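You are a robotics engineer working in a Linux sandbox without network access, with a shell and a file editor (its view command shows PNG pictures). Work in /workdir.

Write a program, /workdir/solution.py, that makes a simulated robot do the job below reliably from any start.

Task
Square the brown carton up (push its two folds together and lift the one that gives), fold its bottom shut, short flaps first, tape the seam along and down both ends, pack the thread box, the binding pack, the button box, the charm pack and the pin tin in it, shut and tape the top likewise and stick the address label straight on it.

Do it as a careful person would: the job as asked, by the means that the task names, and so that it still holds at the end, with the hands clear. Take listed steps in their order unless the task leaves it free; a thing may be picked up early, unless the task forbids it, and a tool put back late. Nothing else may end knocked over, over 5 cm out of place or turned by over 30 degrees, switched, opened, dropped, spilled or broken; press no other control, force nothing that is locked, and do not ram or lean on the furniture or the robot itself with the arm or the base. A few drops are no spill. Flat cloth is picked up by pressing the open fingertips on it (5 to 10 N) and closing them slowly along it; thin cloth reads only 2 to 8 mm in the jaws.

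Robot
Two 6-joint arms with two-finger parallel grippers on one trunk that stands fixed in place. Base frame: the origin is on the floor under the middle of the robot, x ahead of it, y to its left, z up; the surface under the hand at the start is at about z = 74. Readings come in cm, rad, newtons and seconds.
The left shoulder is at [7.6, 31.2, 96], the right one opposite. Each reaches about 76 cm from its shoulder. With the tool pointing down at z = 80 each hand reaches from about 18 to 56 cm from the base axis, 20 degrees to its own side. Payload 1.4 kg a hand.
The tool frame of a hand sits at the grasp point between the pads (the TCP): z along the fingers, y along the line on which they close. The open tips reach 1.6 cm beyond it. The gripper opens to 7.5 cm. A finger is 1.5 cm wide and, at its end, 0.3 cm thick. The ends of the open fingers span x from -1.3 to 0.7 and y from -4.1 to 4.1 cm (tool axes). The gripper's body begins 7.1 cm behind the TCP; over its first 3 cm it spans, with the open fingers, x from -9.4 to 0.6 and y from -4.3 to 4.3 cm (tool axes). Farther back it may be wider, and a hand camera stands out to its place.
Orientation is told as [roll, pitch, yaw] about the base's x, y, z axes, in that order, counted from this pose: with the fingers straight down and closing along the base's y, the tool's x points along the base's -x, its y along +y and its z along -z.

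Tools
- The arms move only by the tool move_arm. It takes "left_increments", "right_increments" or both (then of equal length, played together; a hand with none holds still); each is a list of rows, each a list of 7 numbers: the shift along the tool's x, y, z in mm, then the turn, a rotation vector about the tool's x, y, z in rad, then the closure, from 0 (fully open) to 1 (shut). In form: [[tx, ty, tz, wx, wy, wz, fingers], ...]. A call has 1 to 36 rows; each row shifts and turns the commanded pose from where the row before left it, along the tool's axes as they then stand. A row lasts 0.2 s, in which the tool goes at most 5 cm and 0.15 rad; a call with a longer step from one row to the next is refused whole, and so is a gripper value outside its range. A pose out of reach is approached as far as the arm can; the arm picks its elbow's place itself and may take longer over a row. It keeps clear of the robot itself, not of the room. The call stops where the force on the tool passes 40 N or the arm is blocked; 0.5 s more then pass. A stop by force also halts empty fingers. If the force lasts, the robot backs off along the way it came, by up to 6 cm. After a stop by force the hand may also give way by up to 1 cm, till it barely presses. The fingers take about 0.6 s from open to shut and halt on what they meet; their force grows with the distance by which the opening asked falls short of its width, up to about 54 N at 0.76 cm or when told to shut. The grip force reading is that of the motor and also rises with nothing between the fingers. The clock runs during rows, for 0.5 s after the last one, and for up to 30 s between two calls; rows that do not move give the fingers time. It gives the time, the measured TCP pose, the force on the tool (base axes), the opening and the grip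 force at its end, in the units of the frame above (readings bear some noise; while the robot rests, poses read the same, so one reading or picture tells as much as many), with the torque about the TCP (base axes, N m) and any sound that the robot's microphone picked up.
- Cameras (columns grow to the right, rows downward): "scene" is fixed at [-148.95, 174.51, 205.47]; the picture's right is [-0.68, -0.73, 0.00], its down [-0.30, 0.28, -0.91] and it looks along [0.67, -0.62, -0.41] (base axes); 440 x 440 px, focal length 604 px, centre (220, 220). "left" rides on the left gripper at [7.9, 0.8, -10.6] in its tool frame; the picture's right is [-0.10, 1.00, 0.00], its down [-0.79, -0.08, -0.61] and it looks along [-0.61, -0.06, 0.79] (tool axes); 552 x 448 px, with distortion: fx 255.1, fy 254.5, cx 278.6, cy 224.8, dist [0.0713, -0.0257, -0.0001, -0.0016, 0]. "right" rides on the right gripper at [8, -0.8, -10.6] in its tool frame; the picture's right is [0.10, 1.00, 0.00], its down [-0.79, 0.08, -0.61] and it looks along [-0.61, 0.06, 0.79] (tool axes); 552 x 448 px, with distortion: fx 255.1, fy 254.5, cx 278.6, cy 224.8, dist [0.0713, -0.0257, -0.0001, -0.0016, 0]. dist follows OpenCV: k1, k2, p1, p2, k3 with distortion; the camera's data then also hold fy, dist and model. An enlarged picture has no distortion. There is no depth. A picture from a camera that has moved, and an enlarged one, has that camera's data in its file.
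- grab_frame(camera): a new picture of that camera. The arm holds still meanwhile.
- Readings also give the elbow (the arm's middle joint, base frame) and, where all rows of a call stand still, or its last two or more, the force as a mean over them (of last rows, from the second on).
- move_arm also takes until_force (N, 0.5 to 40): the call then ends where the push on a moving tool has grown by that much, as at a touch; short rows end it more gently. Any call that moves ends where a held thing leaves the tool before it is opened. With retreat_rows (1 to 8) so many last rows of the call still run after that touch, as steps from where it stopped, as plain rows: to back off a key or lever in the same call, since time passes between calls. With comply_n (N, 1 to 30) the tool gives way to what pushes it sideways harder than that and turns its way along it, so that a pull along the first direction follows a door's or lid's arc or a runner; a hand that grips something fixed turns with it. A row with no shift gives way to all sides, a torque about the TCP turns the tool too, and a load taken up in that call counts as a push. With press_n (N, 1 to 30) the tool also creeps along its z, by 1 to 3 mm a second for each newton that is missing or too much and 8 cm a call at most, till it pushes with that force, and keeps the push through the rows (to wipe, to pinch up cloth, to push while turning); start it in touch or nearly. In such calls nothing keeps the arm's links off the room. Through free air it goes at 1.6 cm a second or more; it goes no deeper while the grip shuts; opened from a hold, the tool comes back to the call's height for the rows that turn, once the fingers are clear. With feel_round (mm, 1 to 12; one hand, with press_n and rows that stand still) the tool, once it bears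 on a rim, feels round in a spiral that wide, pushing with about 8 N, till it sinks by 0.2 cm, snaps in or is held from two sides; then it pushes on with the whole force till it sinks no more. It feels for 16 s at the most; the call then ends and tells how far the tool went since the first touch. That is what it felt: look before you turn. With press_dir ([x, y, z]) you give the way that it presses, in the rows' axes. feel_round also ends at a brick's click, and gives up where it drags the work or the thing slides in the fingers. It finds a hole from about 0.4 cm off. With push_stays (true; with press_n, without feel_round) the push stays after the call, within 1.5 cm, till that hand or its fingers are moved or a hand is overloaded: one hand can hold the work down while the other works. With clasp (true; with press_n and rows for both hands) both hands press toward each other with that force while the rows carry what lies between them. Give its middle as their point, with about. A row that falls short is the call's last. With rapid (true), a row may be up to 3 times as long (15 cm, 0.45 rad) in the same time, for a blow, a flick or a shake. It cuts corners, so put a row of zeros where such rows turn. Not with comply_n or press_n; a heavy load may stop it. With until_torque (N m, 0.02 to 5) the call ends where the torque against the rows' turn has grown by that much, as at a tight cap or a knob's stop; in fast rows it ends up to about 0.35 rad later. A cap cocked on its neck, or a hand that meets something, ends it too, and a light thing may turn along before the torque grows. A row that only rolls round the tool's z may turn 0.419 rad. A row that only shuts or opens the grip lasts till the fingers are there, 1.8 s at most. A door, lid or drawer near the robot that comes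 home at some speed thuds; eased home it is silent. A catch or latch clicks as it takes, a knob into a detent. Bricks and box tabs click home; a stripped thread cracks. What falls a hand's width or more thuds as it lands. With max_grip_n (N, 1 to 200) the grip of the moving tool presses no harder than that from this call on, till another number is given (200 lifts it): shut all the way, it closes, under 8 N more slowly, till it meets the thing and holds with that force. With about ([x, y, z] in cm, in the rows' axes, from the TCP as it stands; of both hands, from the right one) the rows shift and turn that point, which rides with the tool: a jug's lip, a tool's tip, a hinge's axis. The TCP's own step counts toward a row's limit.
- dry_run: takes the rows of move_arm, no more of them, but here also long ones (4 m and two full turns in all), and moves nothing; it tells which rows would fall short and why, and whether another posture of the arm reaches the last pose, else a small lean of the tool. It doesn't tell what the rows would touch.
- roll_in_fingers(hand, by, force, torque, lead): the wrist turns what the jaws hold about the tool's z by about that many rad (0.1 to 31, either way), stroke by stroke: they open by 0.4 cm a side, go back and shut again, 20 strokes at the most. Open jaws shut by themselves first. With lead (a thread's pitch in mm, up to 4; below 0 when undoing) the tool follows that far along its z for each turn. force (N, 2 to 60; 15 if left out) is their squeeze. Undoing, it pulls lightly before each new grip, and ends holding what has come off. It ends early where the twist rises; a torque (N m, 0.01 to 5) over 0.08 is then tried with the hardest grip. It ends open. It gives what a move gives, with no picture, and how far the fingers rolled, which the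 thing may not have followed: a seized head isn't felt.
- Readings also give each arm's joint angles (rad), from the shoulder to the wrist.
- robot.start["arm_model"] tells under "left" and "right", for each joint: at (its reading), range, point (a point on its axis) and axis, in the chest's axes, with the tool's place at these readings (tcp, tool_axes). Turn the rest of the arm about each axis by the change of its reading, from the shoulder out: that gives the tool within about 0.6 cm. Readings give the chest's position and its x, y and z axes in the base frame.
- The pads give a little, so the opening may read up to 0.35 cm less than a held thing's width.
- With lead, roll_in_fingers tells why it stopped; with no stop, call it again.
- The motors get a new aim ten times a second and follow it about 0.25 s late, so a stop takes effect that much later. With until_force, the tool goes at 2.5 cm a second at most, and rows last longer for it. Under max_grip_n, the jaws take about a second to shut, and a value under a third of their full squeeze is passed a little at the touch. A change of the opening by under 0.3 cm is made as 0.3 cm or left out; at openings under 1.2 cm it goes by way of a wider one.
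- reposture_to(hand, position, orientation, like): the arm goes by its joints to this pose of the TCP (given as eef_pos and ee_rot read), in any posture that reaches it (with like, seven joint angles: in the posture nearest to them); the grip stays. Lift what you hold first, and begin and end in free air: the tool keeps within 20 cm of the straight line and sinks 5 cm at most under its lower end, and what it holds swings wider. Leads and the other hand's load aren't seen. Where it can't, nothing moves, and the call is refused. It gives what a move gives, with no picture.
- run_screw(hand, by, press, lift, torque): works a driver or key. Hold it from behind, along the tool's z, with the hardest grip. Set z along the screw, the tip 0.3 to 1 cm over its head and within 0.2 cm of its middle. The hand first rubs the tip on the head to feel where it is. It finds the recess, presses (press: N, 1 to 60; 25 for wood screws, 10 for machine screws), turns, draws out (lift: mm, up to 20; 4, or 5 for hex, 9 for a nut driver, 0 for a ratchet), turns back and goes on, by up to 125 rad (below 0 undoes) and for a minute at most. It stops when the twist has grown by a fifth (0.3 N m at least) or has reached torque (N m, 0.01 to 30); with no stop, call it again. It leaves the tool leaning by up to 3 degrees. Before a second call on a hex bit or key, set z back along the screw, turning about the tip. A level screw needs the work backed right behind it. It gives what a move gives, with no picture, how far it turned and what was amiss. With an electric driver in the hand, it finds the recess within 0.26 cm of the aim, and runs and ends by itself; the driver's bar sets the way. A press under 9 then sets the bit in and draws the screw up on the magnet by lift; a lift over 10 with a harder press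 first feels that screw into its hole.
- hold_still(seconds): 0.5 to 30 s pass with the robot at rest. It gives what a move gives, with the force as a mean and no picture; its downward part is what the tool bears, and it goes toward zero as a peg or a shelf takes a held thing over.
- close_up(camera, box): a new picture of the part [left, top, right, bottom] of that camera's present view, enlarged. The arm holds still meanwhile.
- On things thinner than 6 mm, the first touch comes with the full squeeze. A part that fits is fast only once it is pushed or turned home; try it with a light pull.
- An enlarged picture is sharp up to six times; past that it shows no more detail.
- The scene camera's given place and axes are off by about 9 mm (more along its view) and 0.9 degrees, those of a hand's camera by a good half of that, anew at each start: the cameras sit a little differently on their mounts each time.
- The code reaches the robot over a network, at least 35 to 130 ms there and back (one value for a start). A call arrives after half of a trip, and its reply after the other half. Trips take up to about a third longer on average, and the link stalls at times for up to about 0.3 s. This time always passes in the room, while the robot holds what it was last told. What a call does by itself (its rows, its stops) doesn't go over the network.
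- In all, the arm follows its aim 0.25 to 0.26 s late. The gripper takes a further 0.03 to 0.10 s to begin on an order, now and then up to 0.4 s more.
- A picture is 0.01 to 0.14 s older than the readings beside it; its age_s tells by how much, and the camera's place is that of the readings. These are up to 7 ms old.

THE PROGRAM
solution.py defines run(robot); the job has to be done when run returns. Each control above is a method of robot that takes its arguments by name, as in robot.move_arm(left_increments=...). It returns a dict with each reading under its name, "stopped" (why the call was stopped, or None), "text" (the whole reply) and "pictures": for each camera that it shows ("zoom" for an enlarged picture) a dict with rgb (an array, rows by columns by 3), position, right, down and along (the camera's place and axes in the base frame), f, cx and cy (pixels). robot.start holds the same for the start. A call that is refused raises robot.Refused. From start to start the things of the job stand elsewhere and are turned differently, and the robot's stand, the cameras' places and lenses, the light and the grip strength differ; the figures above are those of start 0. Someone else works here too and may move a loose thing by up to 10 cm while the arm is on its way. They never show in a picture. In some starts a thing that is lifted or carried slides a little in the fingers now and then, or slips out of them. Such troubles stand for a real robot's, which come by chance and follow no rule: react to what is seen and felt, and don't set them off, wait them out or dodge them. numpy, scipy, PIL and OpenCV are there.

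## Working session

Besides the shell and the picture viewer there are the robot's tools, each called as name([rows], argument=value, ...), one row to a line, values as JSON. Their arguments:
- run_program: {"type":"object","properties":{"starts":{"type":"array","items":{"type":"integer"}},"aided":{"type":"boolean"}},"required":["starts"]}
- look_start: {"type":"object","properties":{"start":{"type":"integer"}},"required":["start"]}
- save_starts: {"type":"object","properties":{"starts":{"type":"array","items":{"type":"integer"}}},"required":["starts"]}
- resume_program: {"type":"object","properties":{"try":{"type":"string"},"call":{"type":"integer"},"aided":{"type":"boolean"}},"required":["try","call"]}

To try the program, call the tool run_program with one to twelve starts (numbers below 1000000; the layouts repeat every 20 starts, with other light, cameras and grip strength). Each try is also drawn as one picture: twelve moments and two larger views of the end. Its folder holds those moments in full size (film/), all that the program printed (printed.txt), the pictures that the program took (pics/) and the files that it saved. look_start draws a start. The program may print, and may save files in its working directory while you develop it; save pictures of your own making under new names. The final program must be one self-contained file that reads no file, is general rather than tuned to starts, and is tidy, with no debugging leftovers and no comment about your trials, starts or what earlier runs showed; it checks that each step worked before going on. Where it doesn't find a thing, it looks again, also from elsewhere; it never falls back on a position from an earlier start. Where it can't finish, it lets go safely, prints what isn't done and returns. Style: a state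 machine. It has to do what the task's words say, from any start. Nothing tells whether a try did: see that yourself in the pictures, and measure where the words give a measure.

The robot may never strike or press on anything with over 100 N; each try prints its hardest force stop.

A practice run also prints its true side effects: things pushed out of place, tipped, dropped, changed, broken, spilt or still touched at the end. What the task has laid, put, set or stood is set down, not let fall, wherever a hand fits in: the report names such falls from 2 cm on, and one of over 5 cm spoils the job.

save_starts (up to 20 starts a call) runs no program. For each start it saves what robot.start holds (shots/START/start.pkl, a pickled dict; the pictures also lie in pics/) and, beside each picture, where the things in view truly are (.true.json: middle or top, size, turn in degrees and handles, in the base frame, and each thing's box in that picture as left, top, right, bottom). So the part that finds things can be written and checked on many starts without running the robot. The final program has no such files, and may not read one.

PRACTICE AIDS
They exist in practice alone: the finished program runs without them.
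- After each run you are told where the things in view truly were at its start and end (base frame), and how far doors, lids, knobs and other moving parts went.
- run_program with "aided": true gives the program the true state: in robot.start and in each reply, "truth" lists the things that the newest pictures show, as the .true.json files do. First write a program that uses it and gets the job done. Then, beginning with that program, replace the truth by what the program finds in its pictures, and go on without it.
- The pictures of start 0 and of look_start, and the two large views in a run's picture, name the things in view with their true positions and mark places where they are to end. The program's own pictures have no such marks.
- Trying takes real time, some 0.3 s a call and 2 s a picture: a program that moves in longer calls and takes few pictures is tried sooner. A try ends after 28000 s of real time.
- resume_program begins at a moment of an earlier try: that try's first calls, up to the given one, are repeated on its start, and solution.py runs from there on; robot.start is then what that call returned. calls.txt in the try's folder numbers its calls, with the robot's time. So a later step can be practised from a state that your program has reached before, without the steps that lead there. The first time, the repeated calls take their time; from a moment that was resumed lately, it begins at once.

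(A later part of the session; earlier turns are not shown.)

```bash
cd /workdir && wc -l src/*.py && cat runs/075_start32/log.txt | cut -c1-220 | head -120
```

```text
   114 src/10_base.py
   171 src/20_arm.py
    68 src/25_space.py
   291 src/30_view.py
   250 src/40_rig.py
    59 src/50_carton.py
   268 src/55_sight.py
   296 src/60_fold.py
   186 src/62_gun.py
   140 src/64_pack.py
    67 src/66_label.py
   398 src/90_job.py
  2308 total
403 STATE 2 4 survey 1
403 STATE 2 4 pack 2
406 NONE err None true (47 25 75.6) -90.00 tilt 0
406 NONE err None true (38 26 75.9) -90.00 tilt 0
406    find charm pack (52.54 14.28 88.51) 68 0.70 0.69 -0.73 NONE err None true (53 14.3 75.8) -90.00 tilt 0
411 binding pack 4.35
415    in hand binding pack (0.01 -0.11 0.08 -7.09 0.41) 0.79 | err (0.26 -0.1 -0.02) 4.88
417 down (0.05 -0.02 -0.55) 4.44
419 STATE 2 4 inspect 1
424 carton stands (43.16 -7.16 149.7) sh 1 fl (0 2 -0 -1) un (90 90 90 90) q 0.90 | err (0.15 0.07 -0.48) sh 1 (0 2 -1 0) res 0.07
424 STATE 2 4 look_in 1
426    inside thread(1.9 3.5 -3.1 4.9 3) binding(0.2 -3.7 -3.6 -1.1 0) moved (-0.14 -0.08 0)
426    patch binding pack 8.50 0.00 -4.25
426 STATE 2 4 shove 1
432 STATE 2 4 inspect 2
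437 carton stands (43.14 -7.13 149.7) sh 1 fl (0 1 -0 -1) un (90 90 90 90) q 0.89 | err (0.15 0.06 -0.32) sh 1 (0 1 -1 0) res 0.07
437 STATE 2 4 look_in 2
439    inside thread(1.8 3.5 -3.1 5 3) binding(2.5 -3.9 -3.6 -5 4) moved (-0.14 -0.08 0)
439    patch binding pack 8.12 0.00 -2.00
439 STATE 2 3 pack 1
442 NONE err None true (38 26 75.9) -90.00 tilt 0
442    find charm pack (52.54 14.3 -1.17) 68 0.71 0.70 -0.73 NONE err None true (53 14.3 75.8) -90.00 tilt 0
447 button box 4.06
451    in hand button box (0.2 -0.01 0.02 0.67 0.01) 0.87 | err (0.14 0.16 0.19) 0.48
453 down (0.09 -0.09 -0.38) 4.13
455 STATE 2 3 inspect 1
460 carton stands (43.14 -7.14 149.7) sh 1 fl (0 1 -0 -1) un (90 90 90 90) q 0.90 | err (0.15 0.05 -0.35) sh 1 (0 1 -1 -0) res 0.07
460 STATE 2 3 look_in 1
462    inside thread(1.8 3.5 -3.1 5 3) binding(2.5 -3.9 -3.6 -5 4) button(-7.3 -3.5 -3.3 -0 0) moved (-0.14 -0.07 0)
462    patch button box 27.19 6.88 -10.50
462 STATE 2 2 pack 1
465    find charm pack (52.51 14.25 88.32) 68 0.62 0.68 -0.85 NONE err None true (53 14.3 75.8) -90.00 tilt 0
465    find pin tin (40.57 14.45 -0) 60 0.72 0.86 0.14 NONE err None true (41 14.5 75.7) -90.00 tilt 0
470 charm pack 5.53
474    in hand charm pack (0.13 -0.01 0.26 -6.43 0.09) 0.87 | err (0.14 0.14 0.25) 2.31
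476 down (0.03 -0.06 -0.88) 5.58
478 STATE 2 2 inspect 1
483 carton stands (43.14 -7.14 149.7) sh 1 fl (0 2 0 -0) un (90 90 90 90) q 0.90 | err (0.15 0.06 -0.3) sh 1 (0 2 -1 0) res 0.07
483 STATE 2 2 look_in 1
485    inside thread(1.8 3.5 -3.1 5 3) binding(2.4 -4 -3.6 -5 4) button(-7.3 -3.5 -3.3 -0 0) charm(-1.2 -3.5 -1.1 -1 8) moved (-0.14 -0.06 0)
485    patch charm pack 16.94 0.00 -4.00
485 STATE 2 1 pack 1
493 pin tin 5.27
497    in hand pin tin (0.26 -0.01 0.05 0.7 1.37) 0.88 | err (0.27 0.1 0.14) 0.73
499 down (-0.36 0.48 -1.38) 5.30
501 STATE 2 1 inspect 1
506 carton stands (43.13 -7.13 149.7) sh 1 fl (0 1 -0 -1) un (90 90 90 90) q 0.90 | err (0.14 0.07 -0.34) sh 1 (0 1 -1 0) res 0.07
506 STATE 2 1 look_in 1
508    inside thread(1.8 3.5 -3.1 5 3) binding(2.5 -3.9 -3.6 -5 4) button(-7.3 -3.5 -3.3 -0 0) charm(-0.9 -3.7 -1.6 -0 4) pin(-7.6 3.9 -3.4 -0 0) moved (-0.14 -0.07 0)
508    patch pin tin 32.81 7.88 -10.00
508 STATE 3 0 inspect 1
512 carton stands (43.12 -7.13 149.7) sh 1 fl (0 1 -0 -1) un (90 90 90 90) q 0.90 | err (0.14 0.07 -0.38) sh 1 (0 1 -1 0) res 0.07
```

```bash
cd /workdir && cat src/90_job.py src/64_pack.py
```

```text
# ---------------------------------------------------------------- the job

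SURVEY = ((33, 28, 96, 0, 0, 0), (38, 16, 92, -45, 5, 10), (46, 22, 93, -70, 15, -10), (45, 36, 89, -10, 5, -20),
          (36, 42, 88, 50, 15, 10), (30, 32, 90, 60, 25, -20), (34, 46, 92, 10, 0, -10), (42, 48, 90, -20, 10, 0),
          (32, 20, 95, 10, 0, -10))  # of the left hand: place, lean
LOOKS = ((0, 0, 0 * X), (8, 30, 0 * X), (8, -30, -8 * X), (10, 0, 12 * Y), (10, 0, -12 * Y))  # farther, swung, shifted
PARTS = ("square the carton", "shut and tape its bottom", "pack it", "shut and tape its top", "stick the label on")
SQUARING, BOTTOM, PACKING, TOP, LABELLING, FINISHED = range(6)
MOST_VISITS = {"inspect": 40, "recover": 12, "pack": 10}   # of a state, for one part of the job; 6 for the others


class Job:
    """The state machine. Each state is a method that does one step and returns the next state."""

    def __init__(self, robot):
        self.rig = Rig(robot)
        self.part = SQUARING
        self.carton = self.gun_home = self.swing = None
        self.places = {}               # the frame of each thing, as last seen
        self.goods = list(GOODS)       # those still to be packed
        self.stowed = False            # the hand has let go of the first of them in the carton
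        self.patch_before = 0          # how much of its colour showed in the carton without it
        self.strips = []               # for each strip on the present seam, whether it sounded whole
        self.surveyed = []
        self.visits = Counter()

    def run(self):
        state = self.survey
        while state is not None:
            self.visits[self.key(state)] += 1
            note("STATE", *self.key(state), self.visits[self.key(state)])
            if self.visits[self.key(state)] > MOST_VISITS.get(state.__name__, 6):
                return self.give_up()
            try:
                state = state()
            except Trouble as trouble:
                print("Trouble in %s: %s." % (state.__name__, trouble))
                state = self.recover

    def key(self, state):
        """Visits to a state are counted anew for each part of the job and each thing to pack."""
        return self.part, len(self.goods), state.__name__

    def give_up(self):
        """Lets go of what the hands hold, tidies up as far as it can, and tells what is not done."""
        for step in (self.free_hands, self.return_gun, self.rest):
            try:
                step()
            except Trouble as trouble:
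                print("Trouble in %s: %s." % (step.__name__, trouble))
        print("Not done: %s." % "; ".join(PARTS[self.part:] + ("put the gun back",) * self.gun_is_out()))

    # ------------------------------------------------------------ looking

    def look_at(self, arm, point, distance, swing=0.0):
        """A picture from above a point."""
        offset = point - arm.base
        yaw = np.degrees(np.arctan2(offset[1], offset[0])) + swing
        for more, aside, pitch in product((0, 5, 10), (0, 25, -25), (5, 20, 35)):
            tool = tool_at(point, hand_axes(yaw + aside, pitch, 0), (1, 0, distance + more))
            if arm.solve(tool)[1] > 0.12 and self.rig.clearance(arm, tool, JAW) > 1.5:
                self.rig.go({arm: Way(tool, JAW)})
                break
        return self.rig.look(arm)

    def find(self, thing, views, centre=(0, 0), reach=np.inf):
        """Notes where a thing lies, if the views show it."""
        frame = thing.find(views, centre, reach, ground=BOARD_THICKNESS if thing in GOODS else 0.0)
        if frame is not None and thing in GOODS and hidden(frame[:3, 3], frame[None, :3, 3] - 9 * Z,
                                                           self.rig.things[BOARD.name]).sum() == 0:
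            frame = thing.find(views, frame[:3, 3], 2)
        if frame is not None:
            self.put(thing, frame)
        return frame is not None

    def put(self, thing, frame):
        if thing is LABEL and frame[0, 0] < 0:
            frame = frame @ pose(axes=about(Z, 180))
        self.places[thing.name] = frame
        self.rig.things[thing.name] = thing.cover(frame)

    def search(self, thing, arm, distance=15):
        """Looks for a thing where it was, then from higher up and from elsewhere."""
        point, views = self.places[thing.name][:3, 3], []
        for more, swing, shift in LOOKS:
            views.append(self.look_at(arm, point + shift, distance + more, swing))
            if self.find(thing, views[-1:], point, 14) or len(views) > 2 and self.find(thing, views):
                return True
        return False

    def seek(self, thing, arm, distance=15):
        if not self.search(thing, arm, distance):
            raise Trouble("the %s is nowhere to be seen" % thing.name)
        return self.places[thing.name]

    def expect(self, carton):
        self.carton = carton
        self.rig.things["carton"] = carton.blocks()

    def likely_cartons(self):
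        """What a step that went wrong in this part of the job may have left."""
        if self.part <= BOTTOM:
            lying = [Carton(FLAT_PLACE, True, FLAT_SHEAR)] + [Carton(LYING_PLACE, True, shear) for shear in (0, 25, 50)]
            return lying + [Carton(SHORTS_PLACE, False, flaps=flaps) for flaps in (OPEN, FOLDED, SHUT)]
        if self.part == PACKING:
            return [Carton(TAPING_PLACE, False, flaps=SHUT), Carton(LYING_PLACE, True, under=SHUT),
                    Carton(PACKING_PLACE, False, under=SHUT)]
        return [Carton(TAPING_PLACE, False, flaps=flaps, under=SHUT) for flaps in (OPEN, FOLDED, SHUT)]

    def overview(self, arm, height):
        """A waypoint from which a hand's camera sees the carton."""
        tools = [pose((33, self.carton.place[1] + aside * arm.side, TABLE + height + rise), hand_axes(-52 * arm.side, 25, 0))
                 for rise, aside in product((0, 3, 6), (15.5, 20, 25))]
        return Way(max(tools, key=lambda tool: min(self.rig.clearance(arm, tool, JAW, alone=True), 0.5)), JAW)

    def observe(self, height=27):
        """Finds the carton's place and shape, if need be with a second look from higher up; returns the views."""
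        rig, views = self.rig, []
        if self.carton.depth > 10 and not self.carton.lying:
            height = 32
        for rise in (0, 4):
            rig.go({arm: self.overview(arm, height + rise) for arm in rig.arms})
            views += [rig.look(arm) for arm in rig.arms]
            sight = Sight(views, BROWN)
            fits = [fit_carton(sight, self.carton, 12, 32)]
            if fits[0][1] < 0.8:
                fits += [fit_carton(sight, guess, 14, 60) for guess in self.likely_cartons()]
            carton, share = max(fits, key=lambda fit: fit[1])
            if share > 0.7:
                self.expect(carton)
                return views
        raise Trouble("the carton does not look as it should")

    # ------------------------------------------------------------ states that look and decide

    def survey(self):
        """Takes pictures of the whole table, calibrates the arms by the mat's grid, and finds all things."""
        rig, views = self.rig, []
        shift = np.array([0, 0, 1.5]) * (self.visits[self.key(self.survey)] - 1)
        for x, y, z, yaw, pitch, roll in SURVEY:
            rig.move({arm: pose((x, y if arm.side > 0 else -8 - y, z) + shift, hand_axes(yaw * arm.side, pitch, roll * arm.side))
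                      for arm in rig.arms}, speed=22, spin=40)
            views += [rig.look(arm) for arm in rig.arms]
        self.surveyed += views
        settled = rig.calibration.settle(self.surveyed)
        for arm in rig.arms:
            arm.goal = arm.now()
        if not settled:
            raise Trouble("the mat's grid does not show clearly")
        carton, share = fit_carton(Sight(views, BROWN), Carton(FLAT_PLACE, True, FLAT_SHEAR), 14, 48)
        if share < 0.7 or not all(self.find(thing, views) for thing in (GUN, LABEL, BOARD)):
            raise Trouble("not all things show")
        if not all(self.find(good, views, self.places[BOARD.name][:3, 3], 19) or self.find(good, views) for good in GOODS):
            raise Trouble("not all goods show")
        self.expect(carton)
        return self.park_gun

    def inspect(self):
        """Looks at the carton and picks the step that it needs next."""
        self.observe()
        carton = self.carton
        if self.part == FINISHED:
            return self.return_gun
        if carton.lying:
            if self.part == SQUARING and carton.shear > 60 and not carton.near(FLAT_PLACE, 1.5, 4):
                return self.align
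            if carton.shear > 12 and self.part <= BOTTOM:
                return self.square
            self.part = max(self.part, BOTTOM)
            return self.stand if carton.near(LYING_PLACE, 3, 8) else self.slide
        if self.part == PACKING:
            if carton.depth > 10:
                return self.turn_over
            if not carton.near(PACKING_PLACE, 1.3, 5):
                return self.move_carton
            return self.pack if self.goods[0].name in self.rig.things else self.look_in
        if self.part == LABELLING:
            return self.stick_label if carton.near(LABEL_PLACE, 2.5, 8) else self.align
        if not carton.near(self.station(), *((1.1, 2.8) if max(carton.flaps[2:]) < 15 else (1.7, 3.8))):
            return self.move_carton
        if self.shorts_open():
            return self.fold_short
        return self.fold_long if min(carton.flaps[2:]) < 38 else self.tape

    def shorts_open(self):
        """Whether the short flaps would jam the long ones; after some tries the long ones are folded all the same."""
        least = 79 if self.visits[self.key(self.fold_short)] < 3 else 60
        return min(self.carton.flaps[:2]) < least and max(self.carton.flaps[2:]) < 15

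    def station(self):
        """Where the standing carton has to be for its next step."""
        if self.part == PACKING:
            return PACKING_PLACE
        return SHORTS_PLACE if self.part == BOTTOM and self.shorts_open() else TAPING_PLACE

    def check_tape(self):
        """A strip has to look whole and, unless it lies on another, to have sounded so; else one more is laid."""
        if tape_shows(self.observe(), self.carton) and (self.strips[0] or len(self.strips) > 1):
            self.part, self.strips = self.part + 1, []
        else:
            print("The strip of tape is not whole.")
        return self.inspect

    def look_in(self):
        """A thing that lies in the next one's way is pushed on; one that does not show is sought and packed again."""
        rig, good = self.rig, self.goods[0]
        rig.go({rig.left: Way(self.carton.frame @ INSIDE_LOOK, JAW)})
        view = rig.look(rig.left)
        patch = patch_inside(view, good, self.carton)
        note("   patch", good.name, len(patch) / 16, self.patch_before / 16, len(patch) and np.percentile(patch[:, 0], 3))
        if len(patch) < self.patch_before + 45:
            if self.search(good, rig.left) and not self.carton.holds(self.places[good.name][:3, 3]):
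                self.stowed = False
                return self.pack
            if not self.stowed:
                raise Trouble("the %s is nowhere to be seen" % good.name)
        elif np.percentile(patch[:, 0], 3) < good.rear and self.visits[self.key(self.shove)] < 3:
            return self.shove
        rig.things.pop(good.name, None)
        self.goods, self.stowed = self.goods[1:], False
        if self.goods:
            self.patch_before = len(patch_inside(view, self.goods[0], self.carton))
            return self.pack
        self.part = TOP
        return self.inspect

    def check_label(self):
        views = self.observe()
        wanted = self.carton.frame @ LABEL_ON_CARTON
        for distance in (None, 14, 20):
            if distance:
                views = [self.look_at(self.rig.right, wanted[:3, 3], distance)]
            frame = LABEL.find(views, wanted[:3, 3], 6, ground=wanted[2, 3] - LABEL.level)
            if frame is not None:
                askew = wrap(heading(frame) - heading(wanted), 180)
                if abs(askew) > 5:
                    print("Not done well: the label lies %.0f degrees askew." % abs(askew))
                self.part = FINISHED
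                return self.return_gun
        raise Trouble("the label is not on the carton")

    # ------------------------------------------------------------ states that handle the carton

    def align(self):
        self.expect(drag(self.rig, self.carton, FLAT_PLACE if self.carton.lying else LABEL_PLACE))
        return self.inspect

    def square(self):
        self.expect(square_up(self.rig, self.carton))
        return self.inspect

    def slide(self):
        self.expect(slide(self.rig, self.carton, LYING_PLACE))
        return self.inspect

    def stand(self):
        self.expect(stand_up(self.rig, self.carton, self.station()))
        return self.inspect

    def move_carton(self):
        self.expect((shift if max(self.carton.flaps[2:]) < 15 else drag)(self.rig, self.carton, self.station()))
        return self.inspect

    def fold_short(self):
        self.expect(fold_short_flaps(self.rig, self.carton))
        return self.inspect

    def fold_long(self):
        for arm, flap in zip(self.rig.arms, (3, 2)):
            if self.carton.flaps[flap] < 38:
                self.expect(fold_long_flap(self.rig, self.carton, arm))
        return self.inspect

    def turn_over(self):
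        self.expect(lay_over(self.rig, self.carton))
        return self.inspect

    # ------------------------------------------------------------ states that handle the other things

    def lay(self, arm, frame):
        thing = arm.holding
        self.rig.set_down(arm, frame)
        self.put(thing, frame)

    def gun_is_out(self):
        return self.gun_home is not None and np.any(np.greater(gap(self.places[GUN.name], self.gun_home), (2, 0.15))).item()

    def carry_gun(self, frame, place):
        grip_gun(self.rig, frame, max((FOREHAND, BACKHAND), key=lambda grip: min(
            gun_room(self.rig, frame, grip), gun_room(self.rig, place, grip), 0.2)))
        self.rig.lift(self.rig.right)
        self.lay(self.rig.right, place)

    def park_gun(self):
        """Lays the gun where the grip for taping reaches it."""
        frame = self.seek(GUN, self.rig.right)
        if self.gun_home is None:
            self.gun_home = frame
        self.carry_gun(frame, GUN_PARK)
        return self.inspect

    def tape(self):
        rig, shut = self.rig, self.carton.but(flaps=SHUT)
        frame = self.seek(GUN, rig.right)
        if gun_room(rig, frame, BACKHAND) < 0:
            return self.park_gun
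        grip_gun(rig, frame, BACKHAND)
        taping = Taping(rig, self.carton)
        rig.lift(rig.right)
        taping.shut_flaps()
        rig.things["carton"] = shut.blocks()
        taping.far_half()
        taping.near_half()
        taping.cut()
        note("whole", taping.whole)
        self.strips.append(taping.whole)
        self.expect(shut)
        rig.go({rig.left: rest_pose(rig.left)})
        self.lay(rig.right, GUN_PARK)
        return self.check_tape

    def pack(self):
        """Looks at the next thing from right above it, till it lies still there, and puts it in the carton."""
        rig, hand, good = self.rig, self.rig.left, self.goods[0]
        rig.go({rig.right: rest_pose(rig.right)})
        view = self.look_at(hand, np.mean([self.places[other.name][:3, 3] for other in self.goods], 0), 24)
        for other in self.goods:
            self.find(other, [view], self.places[other.name][:3, 3], 12)
        for _ in range(4):
            known = self.places[good.name]
            rig.go({hand: Way(shifted(best_grasp(rig, good, known).tool, 7 * Z), JAW)})
            if not self.find(good, [rig.look(hand)], known[:3, 3], 12):
                self.seek(good, hand)
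            elif gap(known, self.places[good.name])[0] < 0.6:
                break
        grasp = best_grasp(rig, good, self.places[good.name])
        self.places[good.name] = grasp.tool @ inverse(good.grip)
        take_good(rig, good, grasp)
        put_good(rig, good, self.carton)
        self.stowed = True
        return self.inspect

    def shove(self):
        shove_good(self.rig, self.goods[0], self.carton)
        return self.inspect

    def stick_label(self):
        rig, frame = self.rig, self.carton.frame @ LABEL_ON_CARTON
        rig.go({rig.left: rest_pose(rig.left)})
        if rig.right.holding is None:
            self.swing = take_label(rig, self.seek(LABEL, rig.right, 13))
        lay_label(rig, frame, self.swing)
        press_label(rig, frame)
        return self.check_label

    def return_gun(self):
        """Puts the gun back where it was kept, unless a look shows it there."""
        if self.gun_home is not None:
            frame = self.seek(GUN, self.rig.right)
            if self.gun_is_out():
                self.carry_gun(frame, self.gun_home if gun_room(self.rig, frame, FOREHAND) > 0 else GUN_PARK)
                return self.return_gun
        return self.rest

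    def rest(self):
        self.rig.go({arm: Way(rest_pose(arm), JAW) for arm in self.rig.arms})

    # ------------------------------------------------------------ after trouble

    def free_hands(self, kept=None):
        """Draws both hands back, and puts back what they carry unless it is to be kept.

        The right hand goes first, so that a begun strip of tape tears while the left one still holds the carton.
        """
        for arm in self.rig.arms[::-1]:
            inside = self.part == PACKING and self.carton.holds(apply(arm.now(), FINGERTIP))
            if arm.has_lost():
                self.places[arm.holding.name], self.stowed = flat_pose(*arm.now()[:2, 3], arm.holding.level, 0), inside
            if arm.has_lost() or arm.holding is None:
                arm.hold(None)
            if inside:
                draw_out(self.rig, self.carton, self.goods[0])
            self.rig.back_off(arm)
            if arm.holding not in (None, kept):
                self.lay(arm, self.places[arm.holding.name])

    def recover(self):
        self.free_hands(kept=LABEL)
        if self.carton is None:
            return self.survey
        self.observe(32)
        return self.inspect


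def run(robot):
    Job(robot).run()


# ---------------------------------------------------------------- packing

FLOOR = TABLE + 2 * CARD
OVER_GOODS = 4.8   # height over the floor at which the fingertips clear what is packed
RELEASE_ROLL = 14.0
BOARD_THICKNESS = 0.6
BOARD = Thing("order board", {"wood": 1.0, "card": 0.3, "white": 0.7, "yellow": 0.5, "red": 0.5, "pink": 0.5, "blue": 0.5,
                              "green": 0.5}, [block(np.eye(4), (20, 26, BOARD_THICKNESS))], TABLE + BOARD_THICKNESS / 2, 2)


def pitch_at(along):
    """The lean with which the hand fits between the short flaps while its fingertips are low down at a place."""
    return np.interp(along, (-8.2, -7.2, -6.45, -5.2, -3.75), (42, 37, 33, 25, 16))


class Good(Thing):
    """One of the things to pack."""

    def __init__(self, name, colours, size, turns, slot, ahead, rear=-np.inf):
        shape = [block(np.eye(4), size, sides=max(turns, 4))]
        super().__init__(name, {**colours, "white": 0.75}, shape, TABLE + size[2] / 2, turns, size[1])
        self.size = size
        self.slot = slot      # where it is set down: x and y in the carton's frame, and height over its floor
        self.ahead = ahead    # how far from its middle the fingertips take it
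        self.rear = rear      # how far back it may reach without being in the way
        pitch = pitch_at(slot[0] - ahead)
        self.tips = 0.45 * (1 + np.sin(np.radians(pitch)))   # height of the fingertips over its foot
        self.grip = tool_at((ahead, 0, self.tips - size[2] / 2), hand_axes(0, pitch, 0), FINGERTIP)
        self.spheres = np.array([(*((np.array(size) / 2 - 1) * (a, b, -1)), 1) for a in (-1, 0, 1) for b in (-1, 1)])


GOODS = (Good("thread box", {"blue": 1}, (9.2, 5.0, 3.1), 2, (-0.2, 3.5, 0), 3.6, -3.5),
         Good("binding pack", {"green": 1, "light green": 1}, (9.5, 4.5, 2.0), 2, (0.0, -3.4, 0), 3.8, -3.5),
         Good("button box", {"yellow": 1}, (6.8, 4.2, 2.6), 2, (-7.4, -3.4, 0), -0.9),
         Good("charm pack", {"pink": 1, "red": 0.6, "yellow": 0.5}, (5.6, 5.6, 2.4), 4, (-1.2, -3.1, 2.0), 2.2),
         Good("pin tin", {"red": 1, "pink": 0.8}, (5.4, 5.4, 2.3), 24, (-7.2, 3.2, 0), -0.3))
INSIDE_LOOK = pose((3.4, 1.2, 12), hand_axes(220, 8, -10))   # in the carton's frame
ENTRY = ((22, 40, -5, 0), (18.5, 34, -5.3, 0), (12.5, 28, -6, 0), (10, 27, -5.9, 0), (7.5, 27, -5.5, 0.3))


def best_grasp(rig, good, frame):
    """The waypoint that takes a thing with most room to spare."""
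    hand, options = rig.left, []
    for spin, lean in product(np.arange(good.turns) * 360 / good.turns, (0, 8, -8, 16, -16)):
        tool = frame @ pose(axes=about(Z, spin) @ about(X, lean)) @ good.grip
        tool = shifted(tool, 2.4 * abs(np.sin(np.radians(lean))) * Z)
        reach = min(hand.solve(shifted(tool, rise * Z))[1] for rise in (0, 7))
        for opening in (JAW, good.width + 1.2) if reach > 0.03 else ():
            room = rig.clearance(hand, shifted(tool, 0.8 * Z), opening, skip=(good.name, BOARD.name), alone=True)
            merit = min(room, 0.8) + 4 * min(reach, 0.25) - 0.03 * abs(lean) - 0.002 * abs(wrap(heading(tool) - 90))
            if room > -0.3:
                options.append((merit + 0.4 * (opening == JAW), Way(tool, opening)))
    if not options:
        raise Trouble("the hand cannot get at the " + good.name)
    return max(options, key=lambda option: option[0])[1]


def take_good(rig, good, grasp):
    hand = rig.left
    rig.go({hand: Way(shifted(grasp.tool, 5 * Z), grasp.opening)})
    rig.move({hand: grasp}, speed=7, rest=1)
    if hand.miss()[2] < -0.7:
        raise Trouble("a finger landed on the " + good.name)
    rig.seize(hand, good, 30)
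    hand.hold(good, good.grip, carried(inverse(good.grip), good.spheres))
    rig.lift(hand)


def within(carton, good, height, pitch, along, aside, opening=None):
    """A waypoint with the fingertips so high over the carton's floor, and a share of the way aside to a thing's slot."""
    axes = carton.frame[:3, :3] @ about(X, RELEASE_ROLL * np.sign(good.slot[1]) * aside) @ hand_axes(180, pitch, 0)
    return touch(carton.frame, (along, aside * good.slot[1], FLOOR - carton.frame[2, 3] + height), axes, opening=opening)


def crossing(carton, good):
    """Tool poses beside the carton and over it, so high that a thing clears the flaps even if it swings down."""
    rise = max(good.size[0] / 2 + abs(good.ahead) - 2.5, 0)
    over = within(carton, good, ENTRY[0][0] + rise, ENTRY[0][1] + 2 * rise, *ENTRY[0][2:]).tool
    return [shifted(over, -15 * carton.frame[:3, 1]), over]


def draw_out(rig, carton, good):
    """Lifts the left hand clear of the goods, and threads it out from there."""
    hand = rig.left
    height = apply(hand.goal, FINGERTIP)[2] - FLOOR
    ways = [within(carton, good, *step, None if hand.holding or step is ENTRY[-1] else 3.5)
            for step in ENTRY[::-1] if step[0] > height + 0.5]
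    ways += crossing(carton, good)[::-1] if hand.holding else []
    rig.move({hand: [shifted(hand.goal, max(OVER_GOODS - height, 0) * Z)] + ways}, speed=10, spin=25, max_grip_n=30)


def put_good(rig, good, carton):
    """Threads a thing in between the flaps and, unless it has swung down in the fingers, sets it in its slot.

    A long one first touches down short of the edge of the inner flap, which turns it level if it droops a little.
    """
    def low(rise, back):
        along = good.slot[0] - good.ahead - back
        rests = good.slot[2] + good.tips + good.width / 2 * np.sin(np.radians(RELEASE_ROLL))
        return within(carton, good, rests + rise, pitch_at(along), along, 1)

    hand, entry = rig.left, [within(carton, good, *step) for step in ENTRY]
    beside, over = crossing(carton, good)
    rig.go({hand: beside})
    rig.move({hand: [over] + entry[:3]}, speed=12, spin=30)
    slide = good.in_hand(rig.look(hand), good.grip)
    if abs(slide[3]) > 25:
        hand.allow_for_slide(slid(good.grip, slide))
        raise Trouble("the %s has swung down in the fingers" % good.name)
    steps = ((3.6, 1.6), (0.9, 1.6), (1.5, 0), (0, 0)) if good.ahead > 3 else ((3.6 - good.slot[2], 0), (0, 0))
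    rig.move({hand: entry[3:] + [low(*steps[0])]}, speed=8, spin=25, rest=1)
    rig.move({hand: [low(*step) for step in steps[1:]]}, speed=4, spin=25, rest=2, max_grip_n=10)
    note("down", hand.miss(), hand.opening)
    hand.hold(None)
    rig.grip({hand: good.width + 0.9})
    draw_out(rig, carton, good)


def shove_good(rig, good, carton):
    """Pushes a long thing on from behind, which makes room for a short one."""
    def behind(rise, along, aside=1.0):
        return within(carton, good, good.size[2] - 1.2 + rise, pitch_at(along), along, aside)

    hand, entry = rig.left, [within(carton, good, *step, 2) for step in ENTRY]
    rig.go({hand: entry[0]})
    rig.move({hand: entry[1:] + [behind(2.8, -6, 0.9), behind(2.4, -8, 0.9)]}, speed=8, spin=25, rest=1)
    rig.move({hand: behind(0, -8)}, speed=5)
    rig.move({hand: [behind(0, -6), behind(0, -3.8)]}, speed=4, rest=1)
    draw_out(rig, carton, good)


def patch_inside(view, good, carton):
    """The places (x, y in the carton's frame, 16 to a square cm) where a view shows a thing's colour in the carton."""
    level = FLOOR - carton.frame[2, 3] + good.slot[2] + good.size[2]
    places = np.array(list(product(np.arange(-11, 11.1, 0.25), np.arange(-7.5, 7.6, 0.25), [level])))
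    points = apply(carton.frame, places)
    votes = Sight([view], dict([*good.colours.items()][:1])).votes(points)[0]
    return places[(votes > 0) & ~hidden(view.eye, points, carton.blocks()), :2]
```

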